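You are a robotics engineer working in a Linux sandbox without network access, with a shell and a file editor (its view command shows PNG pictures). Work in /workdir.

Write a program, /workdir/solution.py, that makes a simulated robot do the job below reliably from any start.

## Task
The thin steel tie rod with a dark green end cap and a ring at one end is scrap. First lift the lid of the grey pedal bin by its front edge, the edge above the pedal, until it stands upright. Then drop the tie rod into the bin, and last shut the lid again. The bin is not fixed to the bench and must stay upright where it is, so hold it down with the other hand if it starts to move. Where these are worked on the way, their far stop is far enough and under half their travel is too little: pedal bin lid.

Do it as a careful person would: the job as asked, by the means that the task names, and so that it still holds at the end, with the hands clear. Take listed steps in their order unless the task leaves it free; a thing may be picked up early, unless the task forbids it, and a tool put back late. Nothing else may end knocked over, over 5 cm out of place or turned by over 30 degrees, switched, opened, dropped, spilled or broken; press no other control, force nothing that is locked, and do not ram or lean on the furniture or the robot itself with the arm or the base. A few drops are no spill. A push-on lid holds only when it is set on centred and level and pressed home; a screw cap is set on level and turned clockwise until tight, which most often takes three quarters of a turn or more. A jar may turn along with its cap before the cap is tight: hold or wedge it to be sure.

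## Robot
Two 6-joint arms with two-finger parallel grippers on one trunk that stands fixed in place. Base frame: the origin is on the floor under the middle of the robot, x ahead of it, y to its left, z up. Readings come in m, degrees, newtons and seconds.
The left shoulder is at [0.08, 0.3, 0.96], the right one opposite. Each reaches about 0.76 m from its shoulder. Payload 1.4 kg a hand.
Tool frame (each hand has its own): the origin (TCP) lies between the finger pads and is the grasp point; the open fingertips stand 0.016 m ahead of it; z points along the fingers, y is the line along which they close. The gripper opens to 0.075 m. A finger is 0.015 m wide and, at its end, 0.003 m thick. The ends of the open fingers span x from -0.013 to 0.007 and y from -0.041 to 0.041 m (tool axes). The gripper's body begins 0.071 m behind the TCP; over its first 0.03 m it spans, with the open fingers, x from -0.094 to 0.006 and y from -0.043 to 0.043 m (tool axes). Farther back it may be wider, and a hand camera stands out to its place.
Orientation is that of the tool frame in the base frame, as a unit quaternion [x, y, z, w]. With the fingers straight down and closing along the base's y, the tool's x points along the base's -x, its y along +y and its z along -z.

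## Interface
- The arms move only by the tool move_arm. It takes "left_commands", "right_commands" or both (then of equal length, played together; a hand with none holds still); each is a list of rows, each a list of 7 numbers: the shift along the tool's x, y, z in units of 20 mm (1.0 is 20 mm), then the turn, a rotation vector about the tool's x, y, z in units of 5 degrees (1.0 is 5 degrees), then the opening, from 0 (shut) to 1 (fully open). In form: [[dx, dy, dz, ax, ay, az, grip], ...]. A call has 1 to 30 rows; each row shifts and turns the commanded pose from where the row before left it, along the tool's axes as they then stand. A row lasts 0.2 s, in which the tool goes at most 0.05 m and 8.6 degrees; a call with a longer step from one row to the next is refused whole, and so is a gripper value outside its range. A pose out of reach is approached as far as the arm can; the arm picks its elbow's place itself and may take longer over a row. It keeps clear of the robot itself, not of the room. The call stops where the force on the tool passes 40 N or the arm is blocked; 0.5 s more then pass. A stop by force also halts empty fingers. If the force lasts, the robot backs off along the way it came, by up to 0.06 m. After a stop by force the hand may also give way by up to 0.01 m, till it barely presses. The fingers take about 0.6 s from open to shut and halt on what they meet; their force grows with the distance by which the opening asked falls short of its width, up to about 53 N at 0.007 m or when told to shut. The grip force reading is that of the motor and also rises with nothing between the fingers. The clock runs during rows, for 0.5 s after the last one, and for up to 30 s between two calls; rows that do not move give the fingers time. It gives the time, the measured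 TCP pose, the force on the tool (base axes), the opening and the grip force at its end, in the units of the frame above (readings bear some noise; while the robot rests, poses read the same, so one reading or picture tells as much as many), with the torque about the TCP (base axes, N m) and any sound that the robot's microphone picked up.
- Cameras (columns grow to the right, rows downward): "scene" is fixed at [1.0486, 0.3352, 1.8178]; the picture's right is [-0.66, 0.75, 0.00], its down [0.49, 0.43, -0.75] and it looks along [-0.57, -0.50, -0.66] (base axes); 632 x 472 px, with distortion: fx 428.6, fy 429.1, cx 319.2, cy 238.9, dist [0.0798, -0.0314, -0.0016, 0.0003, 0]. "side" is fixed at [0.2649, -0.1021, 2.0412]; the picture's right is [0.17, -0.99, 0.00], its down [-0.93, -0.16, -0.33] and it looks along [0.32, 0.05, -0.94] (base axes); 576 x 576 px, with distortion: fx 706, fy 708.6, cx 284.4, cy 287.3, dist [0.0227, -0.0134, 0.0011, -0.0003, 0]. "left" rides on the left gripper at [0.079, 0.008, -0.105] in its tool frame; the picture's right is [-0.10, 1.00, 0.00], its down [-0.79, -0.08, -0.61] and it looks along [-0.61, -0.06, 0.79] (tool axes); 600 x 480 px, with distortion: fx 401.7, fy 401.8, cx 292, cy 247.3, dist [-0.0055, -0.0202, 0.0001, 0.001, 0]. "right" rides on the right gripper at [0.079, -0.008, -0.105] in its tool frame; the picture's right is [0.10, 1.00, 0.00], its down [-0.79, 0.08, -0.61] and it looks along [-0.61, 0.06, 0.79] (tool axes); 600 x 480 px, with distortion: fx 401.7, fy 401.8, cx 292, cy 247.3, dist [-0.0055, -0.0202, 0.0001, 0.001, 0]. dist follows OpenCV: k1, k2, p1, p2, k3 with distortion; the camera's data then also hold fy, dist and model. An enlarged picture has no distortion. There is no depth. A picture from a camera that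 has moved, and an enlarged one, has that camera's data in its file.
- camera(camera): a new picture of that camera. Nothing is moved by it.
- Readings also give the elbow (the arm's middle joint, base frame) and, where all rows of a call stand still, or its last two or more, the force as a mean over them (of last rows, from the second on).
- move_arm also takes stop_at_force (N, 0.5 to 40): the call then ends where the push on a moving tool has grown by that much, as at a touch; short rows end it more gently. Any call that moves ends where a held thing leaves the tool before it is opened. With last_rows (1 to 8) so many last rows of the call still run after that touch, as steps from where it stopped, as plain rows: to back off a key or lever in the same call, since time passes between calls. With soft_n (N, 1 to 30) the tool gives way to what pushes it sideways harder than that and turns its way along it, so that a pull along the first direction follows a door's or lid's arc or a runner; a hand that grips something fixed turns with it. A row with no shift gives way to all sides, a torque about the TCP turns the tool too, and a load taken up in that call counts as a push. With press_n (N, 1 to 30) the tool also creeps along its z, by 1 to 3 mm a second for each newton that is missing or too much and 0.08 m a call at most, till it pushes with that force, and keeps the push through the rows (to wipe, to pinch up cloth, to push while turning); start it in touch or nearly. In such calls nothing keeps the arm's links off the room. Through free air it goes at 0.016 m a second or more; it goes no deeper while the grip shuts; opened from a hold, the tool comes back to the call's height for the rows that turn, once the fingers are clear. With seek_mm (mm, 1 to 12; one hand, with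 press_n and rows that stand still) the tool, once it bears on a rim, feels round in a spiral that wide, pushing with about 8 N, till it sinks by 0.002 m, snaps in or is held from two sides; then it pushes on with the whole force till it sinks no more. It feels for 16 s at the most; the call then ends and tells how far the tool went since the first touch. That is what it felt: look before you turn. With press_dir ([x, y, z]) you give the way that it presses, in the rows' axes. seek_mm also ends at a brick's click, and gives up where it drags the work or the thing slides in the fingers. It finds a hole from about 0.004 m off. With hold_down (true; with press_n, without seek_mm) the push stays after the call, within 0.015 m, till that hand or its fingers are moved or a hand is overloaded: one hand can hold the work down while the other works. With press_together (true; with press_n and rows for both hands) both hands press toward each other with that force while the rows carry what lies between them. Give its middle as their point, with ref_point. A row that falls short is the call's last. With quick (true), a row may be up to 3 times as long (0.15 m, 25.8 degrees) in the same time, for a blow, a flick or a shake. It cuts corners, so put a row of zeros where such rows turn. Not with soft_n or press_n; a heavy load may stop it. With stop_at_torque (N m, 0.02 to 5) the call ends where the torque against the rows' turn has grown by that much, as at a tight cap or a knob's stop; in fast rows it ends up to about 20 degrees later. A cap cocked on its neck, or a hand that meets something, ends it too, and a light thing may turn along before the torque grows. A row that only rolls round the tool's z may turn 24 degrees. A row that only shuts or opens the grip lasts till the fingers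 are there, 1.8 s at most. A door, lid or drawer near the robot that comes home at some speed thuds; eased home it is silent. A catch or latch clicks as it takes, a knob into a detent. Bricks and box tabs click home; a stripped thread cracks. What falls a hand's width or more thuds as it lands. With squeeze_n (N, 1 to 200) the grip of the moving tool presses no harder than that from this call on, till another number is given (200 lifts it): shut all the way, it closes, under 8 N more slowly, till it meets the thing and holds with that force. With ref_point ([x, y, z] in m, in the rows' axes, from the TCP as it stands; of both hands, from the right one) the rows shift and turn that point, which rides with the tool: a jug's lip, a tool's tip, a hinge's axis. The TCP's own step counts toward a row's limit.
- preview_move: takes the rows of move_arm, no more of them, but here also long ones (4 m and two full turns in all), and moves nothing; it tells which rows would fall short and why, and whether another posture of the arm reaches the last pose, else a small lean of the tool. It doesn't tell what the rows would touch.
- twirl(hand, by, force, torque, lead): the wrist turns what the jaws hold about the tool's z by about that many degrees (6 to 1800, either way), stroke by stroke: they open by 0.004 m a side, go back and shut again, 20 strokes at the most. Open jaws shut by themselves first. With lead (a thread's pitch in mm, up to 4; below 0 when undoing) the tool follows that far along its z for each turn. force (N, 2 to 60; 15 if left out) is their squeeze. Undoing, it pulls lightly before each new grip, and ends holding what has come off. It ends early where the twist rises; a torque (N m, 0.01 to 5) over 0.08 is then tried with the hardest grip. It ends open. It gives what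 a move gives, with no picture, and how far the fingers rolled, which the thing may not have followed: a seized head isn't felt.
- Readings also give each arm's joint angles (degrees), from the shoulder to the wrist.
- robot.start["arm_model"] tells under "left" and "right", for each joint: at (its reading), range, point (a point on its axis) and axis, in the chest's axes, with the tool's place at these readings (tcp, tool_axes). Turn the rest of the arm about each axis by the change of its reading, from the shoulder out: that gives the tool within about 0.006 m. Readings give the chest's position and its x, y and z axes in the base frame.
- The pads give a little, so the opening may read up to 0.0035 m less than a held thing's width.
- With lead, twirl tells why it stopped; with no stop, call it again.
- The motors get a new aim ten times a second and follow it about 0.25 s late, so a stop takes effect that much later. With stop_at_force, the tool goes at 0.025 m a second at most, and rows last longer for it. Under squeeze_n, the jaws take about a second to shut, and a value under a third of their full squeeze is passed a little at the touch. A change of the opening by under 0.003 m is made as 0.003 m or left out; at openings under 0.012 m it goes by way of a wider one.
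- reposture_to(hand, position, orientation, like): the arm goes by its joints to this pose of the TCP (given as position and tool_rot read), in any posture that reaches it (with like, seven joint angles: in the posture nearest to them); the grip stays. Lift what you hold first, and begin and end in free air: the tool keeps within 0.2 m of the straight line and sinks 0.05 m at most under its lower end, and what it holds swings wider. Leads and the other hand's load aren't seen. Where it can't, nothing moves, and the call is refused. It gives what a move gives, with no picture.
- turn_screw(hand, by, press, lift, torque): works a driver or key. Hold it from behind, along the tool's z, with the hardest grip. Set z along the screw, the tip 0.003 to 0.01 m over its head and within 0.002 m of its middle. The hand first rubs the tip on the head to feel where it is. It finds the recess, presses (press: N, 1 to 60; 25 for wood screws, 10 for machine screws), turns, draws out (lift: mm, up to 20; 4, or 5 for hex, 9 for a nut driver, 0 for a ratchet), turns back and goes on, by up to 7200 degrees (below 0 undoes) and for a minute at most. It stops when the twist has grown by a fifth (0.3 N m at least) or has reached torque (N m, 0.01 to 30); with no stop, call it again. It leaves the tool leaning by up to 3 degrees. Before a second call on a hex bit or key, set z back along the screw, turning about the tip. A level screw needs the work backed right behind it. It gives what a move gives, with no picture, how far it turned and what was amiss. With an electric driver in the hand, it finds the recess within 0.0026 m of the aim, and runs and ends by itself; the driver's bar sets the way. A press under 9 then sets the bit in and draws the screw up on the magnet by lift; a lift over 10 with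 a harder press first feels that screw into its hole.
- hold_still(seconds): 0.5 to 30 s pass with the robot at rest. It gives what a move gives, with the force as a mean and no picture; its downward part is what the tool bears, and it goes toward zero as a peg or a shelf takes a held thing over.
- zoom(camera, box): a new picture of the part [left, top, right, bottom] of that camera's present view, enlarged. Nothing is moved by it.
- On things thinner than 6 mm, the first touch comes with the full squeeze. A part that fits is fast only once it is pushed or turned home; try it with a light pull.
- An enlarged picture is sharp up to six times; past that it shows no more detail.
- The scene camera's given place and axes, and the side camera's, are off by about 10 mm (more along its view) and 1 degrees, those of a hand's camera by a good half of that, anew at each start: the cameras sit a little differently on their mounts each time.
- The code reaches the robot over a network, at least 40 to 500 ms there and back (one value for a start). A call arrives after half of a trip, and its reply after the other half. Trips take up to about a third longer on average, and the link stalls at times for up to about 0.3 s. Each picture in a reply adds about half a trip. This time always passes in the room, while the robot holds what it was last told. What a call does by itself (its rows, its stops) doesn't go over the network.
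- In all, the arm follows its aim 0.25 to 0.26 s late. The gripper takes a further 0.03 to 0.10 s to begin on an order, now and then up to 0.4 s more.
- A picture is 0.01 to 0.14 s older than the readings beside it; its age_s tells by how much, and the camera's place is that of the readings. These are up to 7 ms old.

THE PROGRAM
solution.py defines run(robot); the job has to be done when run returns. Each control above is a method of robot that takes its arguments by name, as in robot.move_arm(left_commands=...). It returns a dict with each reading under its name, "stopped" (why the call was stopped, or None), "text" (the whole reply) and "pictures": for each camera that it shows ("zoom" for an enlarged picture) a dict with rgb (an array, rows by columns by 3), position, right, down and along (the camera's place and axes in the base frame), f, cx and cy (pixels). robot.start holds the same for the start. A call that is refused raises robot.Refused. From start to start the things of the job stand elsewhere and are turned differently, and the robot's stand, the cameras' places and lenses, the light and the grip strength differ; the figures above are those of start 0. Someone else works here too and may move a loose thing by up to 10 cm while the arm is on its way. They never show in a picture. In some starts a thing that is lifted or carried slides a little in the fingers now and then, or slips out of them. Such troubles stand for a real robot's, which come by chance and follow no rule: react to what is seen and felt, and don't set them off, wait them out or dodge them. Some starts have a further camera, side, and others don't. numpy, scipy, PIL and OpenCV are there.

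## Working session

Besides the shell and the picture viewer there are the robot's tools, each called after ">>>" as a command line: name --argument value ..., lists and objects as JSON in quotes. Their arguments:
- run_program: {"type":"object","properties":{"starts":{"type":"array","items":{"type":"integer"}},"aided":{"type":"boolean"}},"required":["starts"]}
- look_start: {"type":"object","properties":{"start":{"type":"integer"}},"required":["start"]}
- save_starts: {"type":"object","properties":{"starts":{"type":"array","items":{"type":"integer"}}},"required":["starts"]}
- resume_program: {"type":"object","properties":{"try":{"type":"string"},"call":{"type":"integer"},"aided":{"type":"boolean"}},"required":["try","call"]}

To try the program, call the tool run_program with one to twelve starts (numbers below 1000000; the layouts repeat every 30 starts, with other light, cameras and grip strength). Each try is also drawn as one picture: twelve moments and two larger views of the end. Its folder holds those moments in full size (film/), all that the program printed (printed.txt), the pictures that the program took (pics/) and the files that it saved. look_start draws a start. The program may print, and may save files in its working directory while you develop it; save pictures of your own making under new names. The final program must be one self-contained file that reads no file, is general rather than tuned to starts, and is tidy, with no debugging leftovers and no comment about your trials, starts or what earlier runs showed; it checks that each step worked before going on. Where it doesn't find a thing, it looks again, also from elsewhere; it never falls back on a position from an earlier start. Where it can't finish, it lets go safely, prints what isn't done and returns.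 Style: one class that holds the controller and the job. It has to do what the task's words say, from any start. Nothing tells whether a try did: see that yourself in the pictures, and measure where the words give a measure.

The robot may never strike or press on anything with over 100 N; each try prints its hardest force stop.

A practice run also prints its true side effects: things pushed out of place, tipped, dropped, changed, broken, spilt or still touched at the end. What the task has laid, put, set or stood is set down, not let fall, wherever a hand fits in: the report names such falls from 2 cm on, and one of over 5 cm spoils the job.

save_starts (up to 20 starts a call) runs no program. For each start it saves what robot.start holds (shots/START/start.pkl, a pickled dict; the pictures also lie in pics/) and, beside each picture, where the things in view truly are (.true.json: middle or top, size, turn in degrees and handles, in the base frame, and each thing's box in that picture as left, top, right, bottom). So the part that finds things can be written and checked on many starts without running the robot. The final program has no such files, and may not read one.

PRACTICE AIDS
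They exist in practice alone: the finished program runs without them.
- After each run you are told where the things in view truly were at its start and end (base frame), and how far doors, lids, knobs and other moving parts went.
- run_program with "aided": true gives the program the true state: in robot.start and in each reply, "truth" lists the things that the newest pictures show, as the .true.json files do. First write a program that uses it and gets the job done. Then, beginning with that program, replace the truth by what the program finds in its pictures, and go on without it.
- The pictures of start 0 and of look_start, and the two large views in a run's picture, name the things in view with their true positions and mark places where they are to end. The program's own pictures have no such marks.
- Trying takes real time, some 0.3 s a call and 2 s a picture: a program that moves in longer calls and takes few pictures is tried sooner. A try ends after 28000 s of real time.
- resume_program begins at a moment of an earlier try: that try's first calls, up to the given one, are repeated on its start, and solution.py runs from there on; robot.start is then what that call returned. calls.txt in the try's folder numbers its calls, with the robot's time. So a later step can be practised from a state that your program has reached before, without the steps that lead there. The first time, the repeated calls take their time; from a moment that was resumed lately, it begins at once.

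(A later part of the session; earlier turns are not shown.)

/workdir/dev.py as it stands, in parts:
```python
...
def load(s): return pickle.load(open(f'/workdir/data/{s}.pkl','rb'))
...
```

```bash
cd /workdir && ls -la . src data runs shots | head -100 && cat src/vision.py
```

```text
.:
total 112
drwxr-xr-x  8 agent agent 4096 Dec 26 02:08 .
drwxr-xr-x 22 root  root  4096 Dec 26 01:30 ..
-rw-r--r--  1 agent agent 2444 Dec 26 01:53 body.py
drwxr-xr-x  2 agent agent 4096 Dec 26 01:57 data
-rw-r--r--  1 agent agent 1247 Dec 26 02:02 dev.py
-rw-r--r--  1 agent agent 1470 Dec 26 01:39 kin.py
-rw-r--r--  1 agent agent 3853 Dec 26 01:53 lib.py
-rw-r--r--  1 agent agent  860 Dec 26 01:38 mont.py
drwxr-xr-x  2 agent agent 4096 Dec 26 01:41 pics
drwxr-xr-x 13 agent agent 4096 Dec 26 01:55 runs
-rw-r--r--  1 agent agent  835 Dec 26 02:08 shape.pkl
-rw-r--r--  1 agent agent 3150 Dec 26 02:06 shape.py
-rw-r--r--  1 agent agent 3598 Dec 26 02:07 shape2.py
drwxr-xr-x 22 agent agent 4096 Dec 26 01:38 shots
-rw-r--r--  1 agent agent  662 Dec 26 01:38 show.py
-rw-r--r--  1 agent agent 6297 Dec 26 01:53 solution.py
drwxr-xr-x  2 agent agent 4096 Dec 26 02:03 src
drwxr-xr-x  3 agent agent 4096 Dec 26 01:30 start0
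-rw-r--r--  1 agent agent  793 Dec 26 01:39 t1.py
-rw-r--r--  1 agent agent 1401 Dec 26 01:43 t2.py
-rw-r--r--  1 agent agent  529 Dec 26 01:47 t3.py
-rw-r--r--  1 agent agent  437 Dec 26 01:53 t4.py
-rw-r--r--  1 agent agent 1761 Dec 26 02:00 t5.py
-rw-r--r--  1 agent agent 1232 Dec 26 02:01 t6.py
-rw-r--r--  1 agent agent  527 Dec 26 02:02 t7.py
-rw-r--r--  1 agent agent  645 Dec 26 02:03 t8.py
-rw-r--r--  1 agent agent 1658 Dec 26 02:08 t9.py

data:
total 140504
drwxr-xr-x 2 agent agent     4096 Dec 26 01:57 .
drwxr-xr-x 8 agent agent     4096 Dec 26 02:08 ..
-rw-r--r-- 1 agent agent 17981256 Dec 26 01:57 1.pkl
-rw-r--r-- 1 agent agent 17981180 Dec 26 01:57 12.pkl
-rw-r--r-- 1 agent agent 17979200 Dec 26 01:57 14.pkl
-rw-r--r-- 1 agent agent 17983116 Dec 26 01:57 17.pkl
-rw-r--r-- 1 agent agent 17982156 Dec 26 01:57 2.pkl
-rw-r--r-- 1 agent agent 17979061 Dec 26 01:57 3.pkl
-rw-r--r-- 1 agent agent 17983078 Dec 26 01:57 5.pkl
-rw-r--r-- 1 agent agent 17981798 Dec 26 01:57 7.pkl

runs:
total 52
drwxr-xr-x 13 agent agent 4096 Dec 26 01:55 .
drwxr-xr-x  8 agent agent 4096 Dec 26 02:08 ..
drwxr-xr-x  4 agent agent 4096 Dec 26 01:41 002_start0
drwxr-xr-x  4 agent agent 4096 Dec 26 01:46 003_start0
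drwxr-xr-x  4 agent agent 4096 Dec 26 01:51 004_start0
drwxr-xr-x  4 agent agent 4096 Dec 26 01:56 005_start1
drwxr-xr-x  4 agent agent 4096 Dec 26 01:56 005_start12
drwxr-xr-x  4 agent agent 4096 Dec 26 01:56 005_start14
drwxr-xr-x  4 agent agent 4096 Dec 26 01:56 005_start17
drwxr-xr-x  4 agent agent 4096 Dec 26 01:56 005_start2
drwxr-xr-x  4 agent agent 4096 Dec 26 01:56 005_start3
drwxr-xr-x  4 agent agent 4096 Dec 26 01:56 005_start5
drwxr-xr-x  4 agent agent 4096 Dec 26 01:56 005_start7

shots:
total 88
drwxr-xr-x 22 agent agent 4096 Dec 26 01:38 .
drwxr-xr-x  8 agent agent 4096 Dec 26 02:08 ..
drwxr-xr-x  3 agent agent 4096 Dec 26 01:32 0
drwxr-xr-x  3 agent agent 4096 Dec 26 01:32 1
drwxr-xr-x  3 agent agent 4096 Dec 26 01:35 10
drwxr-xr-x  3 agent agent 4096 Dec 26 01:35 11
drwxr-xr-x  3 agent agent 4096 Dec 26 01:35 12
drwxr-xr-x  3 agent agent 4096 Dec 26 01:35 13
drwxr-xr-x  3 agent agent 4096 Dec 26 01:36 14
drwxr-xr-x  3 agent agent 4096 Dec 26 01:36 15
drwxr-xr-x  3 agent agent 4096 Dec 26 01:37 16
drwxr-xr-x  3 agent agent 4096 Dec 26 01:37 17
drwxr-xr-x  3 agent agent 4096 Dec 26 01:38 18
drwxr-xr-x  3 agent agent 4096 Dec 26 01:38 19
drwxr-xr-x  3 agent agent 4096 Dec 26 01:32 2
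drwxr-xr-x  3 agent agent 4096 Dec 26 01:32 3
drwxr-xr-x  3 agent agent 4096 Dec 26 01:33 4
drwxr-xr-x  3 agent agent 4096 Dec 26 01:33 5
drwxr-xr-x  3 agent agent 4096 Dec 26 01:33 6
drwxr-xr-x  3 agent agent 4096 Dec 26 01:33 7
drwxr-xr-x  3 agent agent 4096 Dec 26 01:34 8
drwxr-xr-x  3 agent agent 4096 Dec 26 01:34 9

src:
total 28
drwxr-xr-x 2 agent agent  4096 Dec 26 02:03 .
drwxr-xr-x 8 agent agent  4096 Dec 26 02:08 ..
-rw-r--r-- 1 agent agent  4364 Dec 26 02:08 models.py
-rw-r--r-- 1 agent agent 11904 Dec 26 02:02 vision.py
def unit(v):
    v = np.asarray(v, float)
    return v / np.linalg.norm(v, axis=-1, keepdims=True)


def turn(axis, degrees):
    return Rotation.from_rotvec(unit(axis) * np.radians(degrees)).as_matrix()


def pose(position=(0, 0, 0), axes=np.eye(3)):
    matrix = np.eye(4)
    matrix[:3, :3], matrix[:3, 3] = axes, position
    return matrix


def carry(matrix, points):
    return np.asarray(points, float) @ matrix[:3, :3].T + matrix[:3, 3]


def circle(radius, height, count=96):
    a = np.linspace(0, 2 * np.pi, count + 1)
    return np.c_[radius * np.cos(a), radius * np.sin(a), np.full(count + 1, height)]


def convex(points):
    """A convex solid: its corners and the planes of its faces."""
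    points = np.asarray(points, float)
    hull = ConvexHull(points)
    return points[hull.vertices], np.unique(hull.equations.round(5), axis=0)


def lathed(profile, count=72):
    return convex(np.vstack([circle(r, z, count) for r, z in profile]))


def slab(half_width, y0, y1, z0, z1, corner):
    return convex(np.vstack([circle(corner, z, 16) + [x, y, 0] for z in (z0, z1)
                             for x in (corner - half_width, half_width - corner) for y in (y0 + corner, y1 - corner)]))


def make_view(picture, mount=np.eye(4)):
    """An undistorted picture with its camera; mount corrects the camera's given place."""
    rgb = np.ascontiguousarray(picture["rgb"])
    lens = np.array([[picture["f"], 0, picture["cx"]], [0, picture.get("fy", picture["f"]), picture["cy"]], [0, 0, 1]])
    if picture.get("dist") is not None:
        size = rgb.shape[1::-1]
        maps = cv2.initUndistortRectifyMap(lens, np.asarray(picture["dist"], float), None, lens, size, cv2.CV_32FC1)
        rgb = cv2.remap(rgb, *maps, cv2.INTER_LINEAR, borderMode=cv2.BORDER_REPLICATE)
    axes = Rotation.from_matrix(np.c_[picture["right"], picture["down"], picture["along"]]).as_matrix()
    tone = np.log(cv2.GaussianBlur(rgb.astype(np.float32), (0, 0), 0.8) + 25)
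    return {"rgb": rgb, "tone": tone, "lens": lens, "pose": pose(picture["position"], axes) @ mount, "masks": []}


def project(view, points):
    local = (np.asarray(points, float) - view["pose"][:3, 3]) @ view["pose"][:3, :3]
    depth = local[..., 2]
    return (local @ view["lens"].T)[..., :2] / np.maximum(depth, 1e-3)[..., None], depth


def sight(view, pixels):
    pixels = np.asarray(pixels, float)
    ones = np.ones(pixels.shape[:-1] + (1,))
    return unit(np.concatenate([pixels, ones], -1) @ np.linalg.inv(view["lens"]).T @ view["pose"][:3, :3].T)


def within(view, pixels, margin=3):
    height, width = view["rgb"].shape[:2]
    return np.all((pixels >= margin) & (pixels <= [width - 1 - margin, height - 1 - margin]), axis=-1)


def sample(image, pixels):
    pixels = np.asarray(pixels, np.float32)
    return cv2.remap(image, pixels[..., 0], pixels[..., 1], cv2.INTER_LINEAR, borderMode=cv2.BORDER_REPLICATE)


def hidden(points, eye, solid, place):
    """Which points the solid hides from the eye."""
    inverse = np.linalg.inv(place)
    start = carry(inverse, points)
    way = carry(inverse, eye) - start
    planes = solid[1]
    height = start @ planes[:, :3].T + planes[:, 3] + 0.0007
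    slope = way @ planes[:, :3].T
    cross = -height / np.where(np.abs(slope) < 1e-9, 1e-9, slope)
    enter = np.where(slope < 0, cross, 0).max(axis=1)
    leave = np.where(slope >= 0, cross, 1).min(axis=1)
    return np.maximum(enter, 0) < np.minimum(leave, 1)


def outline(view, parts, spacing=4.0):
    """Points along the visible edges of the parts, with their normals in the picture.

    A part is (name, shape, place, shade). Its shape is a convex solid, which gives its silhouette, or a line of
    points. Shade is 1 or -1 where the edge is known to get lighter or darker along the normal, else 0."""
    found = []
    for index, (_, shape, place, shade) in enumerate(parts):
        is_solid = isinstance(shape, tuple)
        points = carry(place, shape[0] if is_solid else shape)
        pixels, depth = project(view, points)
        if is_solid:
            ahead = np.flatnonzero(depth > 0.01)
            if len(ahead) < 3:
                continue
            order = ahead[cv2.convexHull(pixels[ahead].astype(np.float32), returnPoints=False).ravel()]
            order = np.r_[order, order[0]]
            points, pixels, depth = points[order], pixels[order], depth[order]
        steps = np.diff(pixels, axis=0)
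        near = within(view, pixels, -600) & (depth > 0.01)
        lengths = np.linalg.norm(steps, axis=1) * (near[1:] | near[:-1]) * (np.minimum(depth[1:], depth[:-1]) > 0.01)
        run = np.r_[0, np.cumsum(lengths)]
        at = np.arange(spacing / 2, run[-1], spacing)
        k = np.searchsorted(run, at) - 1
        t = (at - run[k]) / lengths[k]
        t = t * depth[k] / (t * depth[k] + (1 - t) * depth[k + 1])
        along = steps[k] / lengths[k, None]
        found.append(np.c_[points[k] + t[:, None] * (points[k + 1] - points[k]), along[:, 1], -along[:, 0],
                           np.full(len(k), index), np.full(len(k), shade)])
    table = np.vstack(found) if found else np.zeros((0, 7))
    pixels, depth = project(view, table[:, :3])
    table = table[within(view, pixels) & (depth > 0.02)]
    for shape, place in [(part[1], part[2]) for part in parts if isinstance(part[1], tuple)] + view["masks"]:
        table = table[~hidden(table[:, :3], view["pose"][:3, 3], shape, place)]
    return {"points": table[:, :3], "pixels": project(view, table[:, :3])[0], "normals": table[:, 3:5],
            "names": np.array([part[0] for part in parts])[table[:, 5].astype(int)], "shade": table[:, 6]}


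def edge_profiles(view, edges, reach):
    """How strong an edge there is, from 0 to 1, at each pixel step across the outline."""
    steps = np.arange(-reach - 1, reach + 2)
    normals = edges["normals"]
    across = edges["pixels"][:, None] + steps[None, :, None] * normals[:, None]
    sideways = normals[:, None, ::-1] * [1, -1]
    tones = sum(sample(view["tone"], across + shift * sideways) for shift in (-1.5, 0, 1.5)) / 3
    change = tones[:, 2:] - tones[:, :-2]
    light = change.mean(axis=2)
    size = np.sqrt(light ** 2 + 6 * change.var(axis=2))
    size = np.where(edges["shade"][:, None] != 0, np.maximum(light * edges["shade"][:, None], 0), size)
    return size ** 2 / (size ** 2 + 0.08 ** 2), size


def match_edges(view, edges, spread):
    """For each outline point: the offset in pixels to the likeliest edge, and how much to trust it."""
    reach = int(np.ceil(2.5 * spread)) + 1
    strength, size = edge_profiles(view, edges, reach)
    peak = (size[:, 1:-1] >= size[:, :-2]) & (size[:, 1:-1] > size[:, 2:])
    steps = np.arange(1 - reach, reach)
    trust = strength[:, 1:-1] * peak * np.exp(-0.5 * (steps / spread) ** 2)
    best = (trust * size[:, 1:-1] ** 0.3).argmax(axis=1)
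    rows = np.arange(len(best))
    a, b, c = (size[rows, best + i] for i in range(3))
    return steps[best] + np.clip(0.5 * (a - c) / np.minimum(a - 2 * b + c, -1e-6), -0.5, 0.5), trust[rows, best]


def edge_field(view, blur):
    """The doubled direction of the edges about each pixel, scaled by their strength."""
    light = view["tone"].mean(axis=2, keepdims=True)
    channels = np.dstack([light, 1.4 * (view["tone"] - light)])
    across, down = (cv2.Sobel(channels, cv2.CV_32F, dx, 1 - dx, ksize=1) for dx in (1, 0))
    doubled = ((across + 1j * down) ** 2).sum(axis=2)
    doubled /= np.abs(doubled) + 0.08 ** 2
    return cv2.GaussianBlur(np.dstack([doubled.real, doubled.imag]).astype(np.float32), (0, 0), blur)


def field_score(view, field, points, normals):
    """How well each set of points lies on edges that have the given normals."""
    pixels = project(view, points)[0]
    doubled = np.c_[normals[:, 0] ** 2 - normals[:, 1] ** 2, 2 * normals[:, 0] * normals[:, 1]]
    return ((sample(field, pixels) * doubled).sum(axis=-1) * within(view, pixels)) @ np.ones(len(normals))


def nudge(place, centre, change):
    """The place after a shift and a turn about centre, given as six numbers."""
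    axes = Rotation.from_rotvec(change[3:6]).as_matrix()
    return pose(centre - axes @ centre + change[:3], axes) @ place


def weights_of(edges):
    """Small parts count as much as their few points would not."""
    names, which, counts = np.unique(edges["names"], return_inverse=True, return_counts=True)
    return (counts.mean() / np.maximum(counts, 8))[which] ** 0.5


def fit(view, build, place, centre, sigmas, tries=4):
    """Fit the parts that build(place, joint) gives to the picture's edges.

    The model may shift, turn about centre and move at its joint, each by about its sigma (m and degrees; three,
    three and one). Gives the new place, the joint's change, and the share of each part's outline that was seen."""
    sigmas = np.asarray(sigmas, float) * np.r_[1, 1, 1, np.full(4, np.pi / 180)] + 1e-6

    def edges_at(change, spacing):
        return outline(view, build(nudge(place, centre, change), np.degrees(change[6])), spacing)

    def motions(edges, change):
        """How each point moves with each of the seven numbers."""
        points, moved = edges["points"], nudge(place, centre, change)
        table = np.zeros((7,) + points.shape)
        table[:3] = np.eye(3)[:, None]
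        table[3:6] = np.cross(np.eye(3)[:, None], points - centre - change[:3])
        for before, after in zip(build(moved, np.degrees(change[6])), build(moved, np.degrees(change[6] + 1e-4))):
            own = edges["names"] == before[0]
            table[6, own] = (carry(after[2] @ np.linalg.inv(before[2]), points[own]) - points[own]) / 1e-4
        return table

    def refine(change):
        for spread in (6, 4, 3, 2, 1.5, 1.5):
            edges = edges_at(change, 5)
            if len(edges["points"]) < 12:
                return -1, change, {}
            offsets, trust = match_edges(view, edges, spread)
            shifted = project(view, edges["points"] + 1e-5 * motions(edges, change))[0]
            slopes = ((shifted - edges["pixels"]) * edges["normals"]).sum(axis=2).T / 1e-5
            base = trust * weights_of(edges) * 0.4 / spread ** 2
            weight = base
            for _ in range(4):
                step = np.linalg.solve(slopes.T @ (slopes * weight[:, None]) + np.diag(sigmas ** -2),
                                       slopes.T @ (weight * offsets) - change / sigmas ** 2)
                weight = base / (1 + ((offsets - slopes @ step) / (0.6 * spread)) ** 2) ** 2
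            change = change + step
        seen = {name: float(trust[edges["names"] == name].mean()) for name in set(edges["names"])
                if (edges["names"] == name).sum() >= 3}
        seen["all"] = float(np.average(trust, weights=weights_of(edges)))
        return seen["all"] - 0.004 * ((change / sigmas) ** 2).sum(), change, seen

    first = edges_at(np.zeros(7), 8)
    guesses = [np.zeros(7)]
    if len(first["points"]) >= 12:
        random = np.random.default_rng(0)
        table = motions(first, np.zeros(7))
        changes = random.normal(size=(3000, 7)) * sigmas
        for blur, scatter in ((7, 0.35), (4, 0.15), (2.5, 0)):
            score = field_score(view, edge_field(view, blur), first["points"] + np.tensordot(changes, table, 1),
                                first["normals"]) * blur / len(first["points"])
            changes = changes[np.argsort(0.002 * ((changes / sigmas) ** 2).sum(axis=1) - score)[:60]]
            if scatter:
                changes = np.repeat(changes, 40, axis=0) + random.normal(size=(2400, 7)) * sigmas * scatter
        while len(changes) and len(guesses) <= tries:
            guesses.append(changes[0])
            changes = changes[np.linalg.norm((changes - changes[0]) / sigmas, axis=1) > 1.2]
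    _, change, seen = max((refine(guess) for guess in guesses), key=lambda result: result[0])
    return nudge(place, centre, change), np.degrees(change[6]), seen
```

```bash
cd /workdir && cat src/models.py && cat dev.py && cat mont.py
```

```text
USUAL_BENCH = 0.75
# The bin, in a frame at the middle of its foot, with y toward the pedal and z up.
BIN_RADIUS, BIN_HEIGHT = 0.126, 0.3455
HINGE = np.array([0, -0.125, 0.349])
TAB = np.array([0, 0.137, 0.3515])
BODY = lathed([(0.1225, 0.002), (0.1225, 0.344)])
FOOT = lathed([(0.1228, 0.001), (0.1228, 0.023)])
LID = lathed([(0.1236, 0.346), (0.1256, 0.349), (0.1256, 0.3552), (0.119, 0.3615), (0.11, 0.37), (0.098, 0.3746),
              (0.082, 0.3786), (0.055, 0.3825), (0.02, 0.3835)])
TAB_PLATE = slab(0.0367, 0.11, 0.1454, 0.35, 0.3544, 0.0108)
PEDAL = slab(0.0461, 0.1258, 0.1754, 0.037, 0.043, 0.0115)
HINGE_BLOCK = slab(0.0387, -0.1295, -0.115, 0.324, 0.3567, 0.002)
BAND_FOOT, BAND_TOP, FOOT_TOP = circle(0.1229, 0.3358), circle(0.1232, BIN_HEIGHT), circle(0.1226, 0.023)

# One open finger in the tool frame: its outline as the hand's camera sees it, and its solid.
FINGER_EDGE = np.array([[5, 59, -47], [5, 55.4, -37.5], [5, 50.7, -26.5], [5, 45.3, -13], [5, 42.2, 3], [4.5, 40.4, 14.5],
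                        [4, 39.8, 16], [3.5, 37.5, 14.8], [-1, 37.5, 14.4], [-5.3, 37.5, 13.2], [-8.5, 37.5, 10.3],
                        [-17.2, 37.5, 0.8], [-23.4, 37.5, -9.9], [-29.1, 37.5, -20]]) / 1000
FINGER = convex(np.array([[7, 36, 18], [7, 43, 18], [-9, 36, 18], [7, 36, -72], [7, 68, -72], [-94, 36, -72],
                          [-94, 60, -72]]) / 1000)
FULL_OPENING = 0.075


def lid_place(bin_place, angle):
    axes = turn([1, 0, 0], angle)
    return bin_place @ pose(HINGE - axes @ HINGE, axes)


def bin_parts(place, angle, round_only=False):
    lid = lid_place(place, angle)
    parts = [("body", BODY, place, 0), ("foot", FOOT, place, 0), ("lid", LID, lid, 0),
             ("band", BAND_FOOT, place, 0), ("rim", BAND_TOP, place, 0), ("skirt", FOOT_TOP, place, 0)]
    fittings = [("tab", TAB_PLATE, lid, 0), ("pedal", PEDAL, place, 0), ("hinge", HINGE_BLOCK, place, 0)]
    return parts if round_only else parts + fittings


def finger_places(tool, opening):
    shut = pose([0, (opening - FULL_OPENING) / 2, 0])
    return [tool @ pose(axes=np.diag([1, side, 1])) @ shut for side in (-1, 1)]


def upright(place):
    """The same place with its lean taken out."""
    return pose(place[:3, 3], turn([0, 0, 1], heading(place)))


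def heading(place):
    return np.degrees(np.arctan2(place[1, 0] - place[0, 1], place[0, 0] + place[1, 1]))


def search_bin(view):
    """Where a shut bin stands within the arms' range, in a picture of the whole scene, or None."""
    field = edge_field(view, 2)
    grid = np.arange(-0.07, 0.0701, 0.007)
    shifts = np.stack(np.meshgrid(grid, grid, np.arange(-0.12, 0.121, 0.03)), -1).reshape(-1, 1, 3)
    leads = []
    for x in np.arange(0.35, 0.9, 0.14):
        for y in np.arange(-0.56, 0.6, 0.14):
            edges = outline(view, bin_parts(pose([x, y, USUAL_BENCH]), 0, True), 8)
            if len(edges["points"]) > 30:
                score = field_score(view, field, edges["points"] + shifts, edges["normals"]) / (len(edges["points"]) + 20)
                leads.append((score.max(), np.array([x, y, USUAL_BENCH]) + shifts[score.argmax(), 0]))
    best, best_score = None, 0.5
    for _, foot in sorted(leads, key=lambda lead: -lead[0])[:6]:
        place, _, seen = fit(view, lambda place, _: bin_parts(place, 0, True), pose(foot), foot + [0, 0, 0.2],
                             [0.015, 0.015, 0.02, 1, 1, 0, 0], tries=1)
        rgb = sample(view["rgb"], project(view, carry(place, circle(0.08, 0.372, 24)))[0][None])[0].astype(float)
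        is_grey = np.median(np.ptp(rgb, axis=1) / (rgb.max(axis=1) + 1)) < 0.25 and np.median(rgb) > 60
        if is_grey and seen.get("all", 0) > best_score:
            best, best_score = place, seen["all"]
    return best


def heading_scores(view, place, angles):
    """For each heading of the bin, how well its tab, pedal and hinge show in the picture."""
    scores = []
    for angle in angles:
        turned = place @ pose(axes=turn([0, 0, 1], angle - heading(place)))
        edges = outline(view, [part for part in bin_parts(turned, 0) if isinstance(part[1], tuple)], 3)
        own = np.isin(edges["names"], ["tab", "pedal", "hinge"])
        edges = {key: value[own] for key, value in edges.items()}
        scores.append((match_edges(view, edges, 2)[1] - 0.3).sum() / (own.sum() + 30) if own.any() else 0)
    return np.array(scores)
import numpy as np, cv2, pickle, json
from scipy.spatial import ConvexHull
from scipy.spatial.transform import Rotation
from scipy.optimize import least_squares
from mont import mont
np.set_printoptions(precision=4,suppress=True,linewidth=200)
exec(open('/workdir/src/vision.py').read()); exec(open('/workdir/src/models.py').read())
def tr(e,n):
    for t in e['truth']:
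        if t['name']==n: return t
def tool(e,h): return pose(e['read'][h+'_position'],Rotation.from_quat(e['read'][h+'_tool_rot']).as_matrix())
def draw(view,edges,k=2,trust=None):
    im=cv2.resize(view['rgb'][...,::-1],None,fx=k,fy=k,interpolation=cv2.INTER_CUBIC)
    for i,p in enumerate(edges['pixels']):
        cv2.circle(im,(int(round((p[0]+.5)*k-.5)),int(round((p[1]+.5)*k-.5))),1,(0,255,0) if trust is None or trust[i]>.3 else (0,0,255),-1)
    return im
STARTS=[1,2,3,5,7,12,14,17]
def load(s): return pickle.load(open(f'/workdir/data/{s}.pkl','rb'))
def calib(pic,T,w):
    v=make_view(pic)
    b=lambda p,j:[(n,FINGER_EDGE,q,0) for n,q in zip('ab',finger_places(p,w))]
    pl,_,seen=fit(v,b,T,v['pose'][:3,3],[.006]*3+[.6]*3+[0])
    M=np.linalg.inv(v['pose'])@T@np.linalg.inv(pl)@v['pose']
    return M,seen,1000*(np.linalg.inv(T)@pl)[:3,3],v,outline(v,b(pl,0))
import sys, cv2, numpy as np
def mont(files, out, cols, w=None, labels=None):
    ims=[]
    for i,f in enumerate(files):
        im=cv2.imread(f) if isinstance(f,str) else f
        if w: im=cv2.resize(im,(w,int(im.shape[0]*w/im.shape[1])),interpolation=cv2.INTER_AREA if w<im.shape[1] else cv2.INTER_CUBIC)
        im=im.copy()
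        if labels: cv2.putText(im,str(labels[i]),(3,14),0,0.5,(0,255,255),1)
        ims.append(im)
    H=max(i.shape[0] for i in ims); W=max(i.shape[1] for i in ims)
    rows=(len(ims)+cols-1)//cols
    M=np.zeros((rows*H,cols*W,3),np.uint8)
    for k,im in enumerate(ims):
        M[(k//cols)*H:(k//cols)*H+im.shape[0],(k%cols)*W:(k%cols)*W+im.shape[1]]=im
    cv2.imwrite(out,M)
if __name__=='__main__':
    mont(sys.argv[4:],sys.argv[1],int(sys.argv[2]),int(sys.argv[3]) or None,[f.split('/')[-1][:-4] for f in sys.argv[4:]])
```

```bash
cd /workdir && cat lib.py && cat body.py
```

```text
import numpy as np, cv2
from scipy.spatial.transform import Rotation as Rot
from scipy.optimize import least_squares
np.set_printoptions(precision=4,suppress=True,linewidth=200)
IDX=[0,1,3,4,5,6]
class Arm:
    def __init__(s, start, hand):
        m=start['arm_model'][hand]
        s.at=np.array(m['at'])[IDX]; s.rng=np.array(m['range'])[IDX]
        c=np.array(start['chest position'])
        s.pt=np.array(m['point'])[IDX]+c; s.ax=np.array(m['axis'])[IDX]
        s.ax/=np.linalg.norm(s.ax,axis=1)[:,None]
        s.tcp=np.array(m['tcp'])+c; s.R=Rot.from_matrix(np.array(m['tool_axes']).T).as_matrix()
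    def fk(s,q,all=False):
        R=np.eye(3); t=np.zeros(3); pts=[]
        for i in range(6):
            pts.append(R@s.pt[i]+t)
            a=np.radians(q[i]-s.at[i]); k=s.ax[i]
            K=np.array([[0,-k[2],k[1]],[k[2],0,-k[0]],[-k[1],k[0],0]])
            Ri=np.eye(3)+np.sin(a)*K+(1-np.cos(a))*K@K
            t=t+R@(s.pt[i]-Ri@s.pt[i]); R=R@Ri
        if all: return R@s.tcp+t,R@s.R,np.array(pts)
        return R@s.tcp+t,R@s.R
    def ik(s,p,R,q0=None):
        q0=s.at if q0 is None else q0
        def f(q):
            pp,RR=s.fk(q)
            return np.r_[(pp-p)*1000, Rot.from_matrix(RR@R.T).as_rotvec()*200]
        r=least_squares(f,np.clip(q0,s.rng[:,0]+.1,s.rng[:,1]-.1),bounds=(s.rng[:,0],s.rng[:,1]))
        return r.x,np.linalg.norm(r.fun)
def frame(z,x):
    z=np.array(z,float); z/=np.linalg.norm(z); x=np.array(x,float); x=x-z*(x@z); x/=np.linalg.norm(x)
    return np.c_[x,np.cross(z,x),z]
class Ctl:
    def __init__(s,robot):
        s.robot=robot; s.last=robot.start
        s.arm={h:Arm(robot.start,h) for h in('left','right')}
        s.cmd={h:s.pose(h) for h in s.arm}; s.grip={h:min(1,robot.start[h+'_grip_width']/.075) for h in s.arm}
    def pose(s,h): return np.array(s.last[h+'_position']),Rot.from_quat(s.last[h+'_tool_rot']).as_matrix()
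    def q(s,h): return np.array(s.last[h+'_joint angles'])[IDX]
    def follow(s,h,poses,grip=None,step=.03,turn=6,**kw):
        if grip is not None: s.grip[h]=grip
        rows=[]; p0,R0=s.cmd[h]
        for p1,R1 in poses:
            rv=Rot.from_matrix(R0.T@R1).as_rotvec()
            n=max(1,int(np.ceil(max(np.linalg.norm(p1-p0)/step,np.degrees(np.linalg.norm(rv))/turn))))
            d=(p1-p0)/n; dR=Rot.from_rotvec(rv/n).as_matrix(); R=R0
            for i in range(n):
                rows.append([*(R.T@d/.02),*(np.degrees(rv/n)/5),s.grip[h]]); R=R@dR
            p0,R0=p1,R1
        rows=[[float(v) for v in r] for r in rows]
        for i in range(0,len(rows),30):
            s.last=s.robot.move_arm(**{h+'_commands':rows[i:i+30]},**kw)
            if s.last['stopped']: print('STOP',s.last['stopped']); s.cmd[h]=s.pose(h); break
        else: s.cmd[h]=(p0,R0)
        p,R=s.pose(h)
        if 0: print(h[0],s.last['clock'],p,'e',np.round((p-p0)*1000),'F',s.last[h+'_force'],'w',s.last[h+'_grip_width'])
        return s.last
    def joint_to(s,h,p,R,q0=None,**kw):
        a=s.arm[h]; qa=a.ik(*s.cmd[h],s.q(h))[0]; qb,e=a.ik(np.array(p),R,qa if q0 is None else q0)
        if e>1: print('IK err',e,qb)
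        n=int(np.abs(qb-qa).max()/5)+1
        return s.follow(h,[a.fk(qa+(qb-qa)*(i+1)/n) for i in range(n)],**kw)
    def settle(s,h,p,R,n=2,**kw):
        for i in range(n):
            pm,Rm=s.pose(h)
            if np.linalg.norm(pm-p)<.0015: break
            s.follow(h,[(s.cmd[h][0]+(p-pm),R)],**kw)
    def zoom_at(s,cam,p,half):
        c=s.robot.start['pictures'][cam]; d=np.array(p)-c['position']; z=d@c['along']
        u=c['cx']+c['f']*(d@c['right'])/z; v=c['cy']+c['f']*(d@c['down'])/z; r=half*c['f']/z
        H,W=c['rgb'].shape[:2]
        return s.robot.zoom(camera=cam,box=[int(max(0,u-r)),int(max(0,v-r)),int(min(W,u+r)),int(min(H,v+r))])
def truth(r,name):
    for t in r.get('truth',[]):
        if t['name']==name: return t
import pickle
def run(robot):
    c=Ctl(robot); D={}
    C=np.array(truth(robot.start,'pedal bin')['centre']); piv=np.array([C[0],C[1]-.125,1.099])
    def keep(n,r):
        p=list(r['pictures'].values())[0]
        D[n]=dict(pic=p,read={k:v for k,v in c.last.items() if k not in('pictures','text','arm_model','truth')},truth=r.get('truth'))
    def fixed(n,z,half):
        for cam in('scene','side'):
            if cam in robot.start['pictures']: keep(n+'_'+cam,c.zoom_at(cam,[C[0],C[1],z],half))
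    def hold(th,a,back=0,up=0,out=0):
        a_=np.radians(a); R0=frame([np.cos(a_),-np.sin(a_),0],[0,-1,0]); p0=np.array([C[0]-.028,C[1]+.139+out,1.101+up])-back*R0[:,2]
        Q=Rot.from_rotvec([np.radians(th),0,0]).as_matrix()
        return piv+Q@(p0-piv),Q@R0
    cap=np.array(truth(robot.start,'tie rod end cap')['centre'])
    fixed('shut',.95,.26)
    for cam in('scene','side'): keep('rod_'+cam,c.zoom_at(cam,cap,.13))
    c.joint_to('right',[.33,-.25,1.0],frame([1,0,-1.3],[-1,0,0]))
    c.joint_to('right',[.35,-.2,1.12],frame([1,.1,-.1],[0,-.3,-1])); keep('calib_right',robot.camera(camera='right'))
    c.joint_to('right',*hold(0,22,.17,.06,-.13)); keep('far',robot.camera(camera='right'))
    c.joint_to('right',*hold(0,15,.09,.03,-.02)); keep('mid',robot.camera(camera='right'))
    c.follow('right',[hold(0,15,.045)]); keep('near',robot.camera(camera='right'))
    c.follow('right',[hold(0,15)],grip=.5,step=.01); c.settle('right',*hold(0,15)); keep('at',robot.camera(camera='right'))
    off=c.cmd['right'][0]-hold(0,15)[0]
    c.follow('right',[c.cmd['right']],grip=0,squeeze_n=15); keep('grip',robot.camera(camera='right'))
    def arc(ts):
        ps=[hold(t,15-15*min(1,t/60)) for t in ts]
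        c.follow('right',[(p+off,R) for p,R in ps]); print(c.last['right_grip_width'],end=' ')
    arc(np.arange(2,46,2)); fixed('half',1.05,.34); keep('half',robot.camera(camera='right'))
    arc(np.arange(46,93,2)); keep('upgrip',robot.camera(camera='right'))
    c.follow('right',[c.cmd['right']],grip=1); fixed('up',1.05,.34); keep('up',robot.camera(camera='right'))
    c.follow('right',[hold(92,0,.045)]); keep('upnear',robot.camera(camera='right'))
    R=frame([.42,0,-.906],[-1,0,0])
    c.joint_to('left',cap+[-.03,0,.12],frame([.2,0,-1],[-1,0,0])); keep('rodfar',robot.camera(camera='left'))
    c.follow('left',[(cap+[.0,0,.05],R)]); keep('rodnear',robot.camera(camera='left'))
    pickle.dump(D,open('data.pkl','wb'))
```

```bash
cd /workdir && ls runs/004_start0 runs/004_start0/* | head -60; cat runs/004_start0/calls.txt | cut -c1-200 | head -60; cat start0/pics/000_scene.json; python3 -c "
import pickle,json
s=pickle.load(open('shots/0/start.pkl','rb'))
print(s.keys())
print(json.dumps(s['arm_model']))
print(s['text'][:3000])
"; nproc
```

```text
runs/004_start0/calls.txt
runs/004_start0/film.png
runs/004_start0/printed.txt
runs/004_start0/solution.py

runs/004_start0:
calls.txt
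film
film.png
pics
printed.txt
solution.py

runs/004_start0/film:
00_0s.png
01_6s.png
02_12s.png
03_20s.png
04_26s.png
05_32s.png
06_44s.png
07_51s.png
08_57s.png
09_62s.png
10_68s.png
11_71s.png

runs/004_start0/pics:
000_left.json
000_left.png
000_right.json
000_right.png
000_scene.json
000_scene.png
000_side.json
000_side.png
005_right.json
005_right.png
009_right.json
009_right.png
013_side.json
013_side.png
016_side.json
016_side.png
018_side.json
018_side.png
020_left.json
020_left.png
024_left.json
024_left.png
026_left.json
026_left.png
027_zoom.json
027_zoom.png
029_left.json
029_left.png
032_side.json
032_side.png
034_side.json
034_side.png
1 2.0 s move_arm
2 6.2 s move_arm
3 9.1 s move_arm
4 9.1 s camera
5 10.8 s move_arm
6 11.6 s move_arm
7 11.7 s camera
8 15.0 s move_arm
9 20.0 s move_arm
10 20.1 s camera
11 25.5 s move_arm
12 25.6 s camera
13 26.8 s move_arm
14 26.9 s camera
15 30.4 s move_arm
16 30.4 s camera
17 31.7 s move_arm
18 32.5 s move_arm
19 32.5 s camera
20 34.2 s move_arm
21 34.3 s camera
22 34.4 s zoom
23 36.4 s move_arm
24 36.5 s camera
25 38.0 s move_arm
26 38.0 s camera
27 41.5 s move_arm
28 41.6 s camera
29 44.2 s move_arm
30 44.3 s camera
31 44.4 s camera
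32 44.5 s zoom
33 46.2 s move_arm
34 46.3 s camera
35 46.4 s zoom
36 51.3 s move_arm
37 57.0 s move_arm
38 62.2 s move_arm
39 62.3 s camera
40 65.5 s move_arm
41 65.6 s camera
42 68.3 s move_arm
43 68.4 s camera
44 69.6 s move_arm
45 69.7 s camera
46 70.9 s move_arm
47 71.0 s camera
48 71.1 s camera
{"position": [1.0486, 0.3352, 1.8178], "right": [-0.659, 0.7521, 0.0], "down": [0.4943, 0.4332, -0.7537], "along": [-0.5668, -0.4967, -0.6573], "f": 428.6, "cx": 319.2, "cy": 238.9, "fy": 429.1, "dist": [0.0798, -0.0314, -0.0016, 0.0003, 0], "model": "radial", "age_s": 0.079}dict_keys(['stopped', 'text', 'clock', 'left_position', 'left_tool_rot', 'left_force', 'left_ft_torque', 'left_grip_width', 'left_gripper_force', 'left_joint angles', 'left_elbow', 'right_position', 'right_tool_rot', 'right_force', 'right_ft_torque', 'right_grip_width', 'right_gripper_force', 'right_joint angles', 'right_elbow', 'chest position', 'chest axes', 'pictures', 'arm_model'])
{"left": {"at": [0.26, 26.71, 0.0, 93.37, 60.02, 89.61, -0.28], "range": [[-148.0, 173.0], [-88.0, 118.0], [0.0, 0.0], [2.0, 175.0], [-88.0, 88.0], [2.0, 178.0], [-118.0, 118.0]], "point": [[0.06, 0.3, -0.0409], [0.08, 0.2999, 0.0], [0.08, 0.2999, 0.0], [0.1986, 0.2993, 0.2358], [0.4407, 0.2982, 0.165], [0.4801, 0.2981, 0.0909], [0.4405, 0.298, 0.0557]], "axis": [[0.0, 0.0, -1.0], [0.0046, 1.0, 0.0], [0.0, 0.0, 0.0], [0.0046, 1.0, 0.0], [0.0046, 1.0, 0.0], [1.0, -0.0046, -0.0018], [0.0018, 0.0068, 1.0]], "slides": [false, false, false, false, false, false, false], "tcp": [0.3963, 0.2975, -0.0753], "tool_axes": [[-1.0, 0.0095, 0.0017], [0.0095, 0.9999, -0.0068], [-0.0018, -0.0068, -1.0]]}, "right": {"at": [0.3, 7.98, 0.0, 118.33, 53.51, 89.41, -0.31], "range": [[-148.0, 173.0], [-88.0, 118.0], [0.0, 0.0], [2.0, 175.0], [-88.0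, 88.0], [2.0, 178.0], [-118.0, 118.0]], "point": [[0.06, -0.3, -0.0409], [0.08, -0.2999, 0.0], [0.08, -0.2999, 0.0], [0.1167, -0.2997, 0.2614], [0.3496, -0.2985, 0.1647], [0.3894, -0.2983, 0.0908], [0.35, -0.2981, 0.0554]], "axis": [[0.0, 0.0, 1.0], [-0.0052, 1.0, 0.0], [0.0, 0.0, 0.0], [-0.0052, 1.0, 0.0], [-0.0052, 1.0, 0.0], [-1.0, -0.0052, -0.0032], [0.0031, 0.0103, -0.9999]], "slides": [false, false, false, false, false, false, false], "tcp": [0.3064, -0.2972, -0.0757], "tool_axes": [[-0.9999, -0.0106, -0.0032], [-0.0107, 0.9999, 0.0102], [0.0031, 0.0103, -0.9999]]}}
clock: 0.0
left_position: [0.3962, 0.2977, 0.8847]
left_tool_rot: [0.004, 1.0, -0.003, -0.001]
left_force: [-0.8, 0.0, 0.0]
left_ft_torque: [0.0, 0.0, 0.01]
left_grip_width: 0.0749
left_gripper_force: 0.1
left_joint angles: [0.3, 26.7, 0.0, 93.4, 60.0, 89.6, -0.3]
left_elbow: [0.1991, 0.2991, 1.196]
right_position: [0.3064, -0.2972, 0.8843]
right_tool_rot: [-0.005, 1.0, 0.005, 0.002]
right_force: [0.7, -1.7, 0.4]
right_ft_torque: [0.0, 0.02, 0.02]
right_grip_width: 0.0749
right_gripper_force: 0.1
right_joint angles: [0.3, 8.0, 0.0, 118.3, 53.5, 89.4, -0.3]
right_elbow: [0.1171, -0.3, 1.221]
chest position: [-0.0001, -0.0, 0.9601]
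chest axes: [[1.0, 0.0, 0.0], [0.0, 1.0, 0.0], [0.0, 0.0, 1.0]]
2
```

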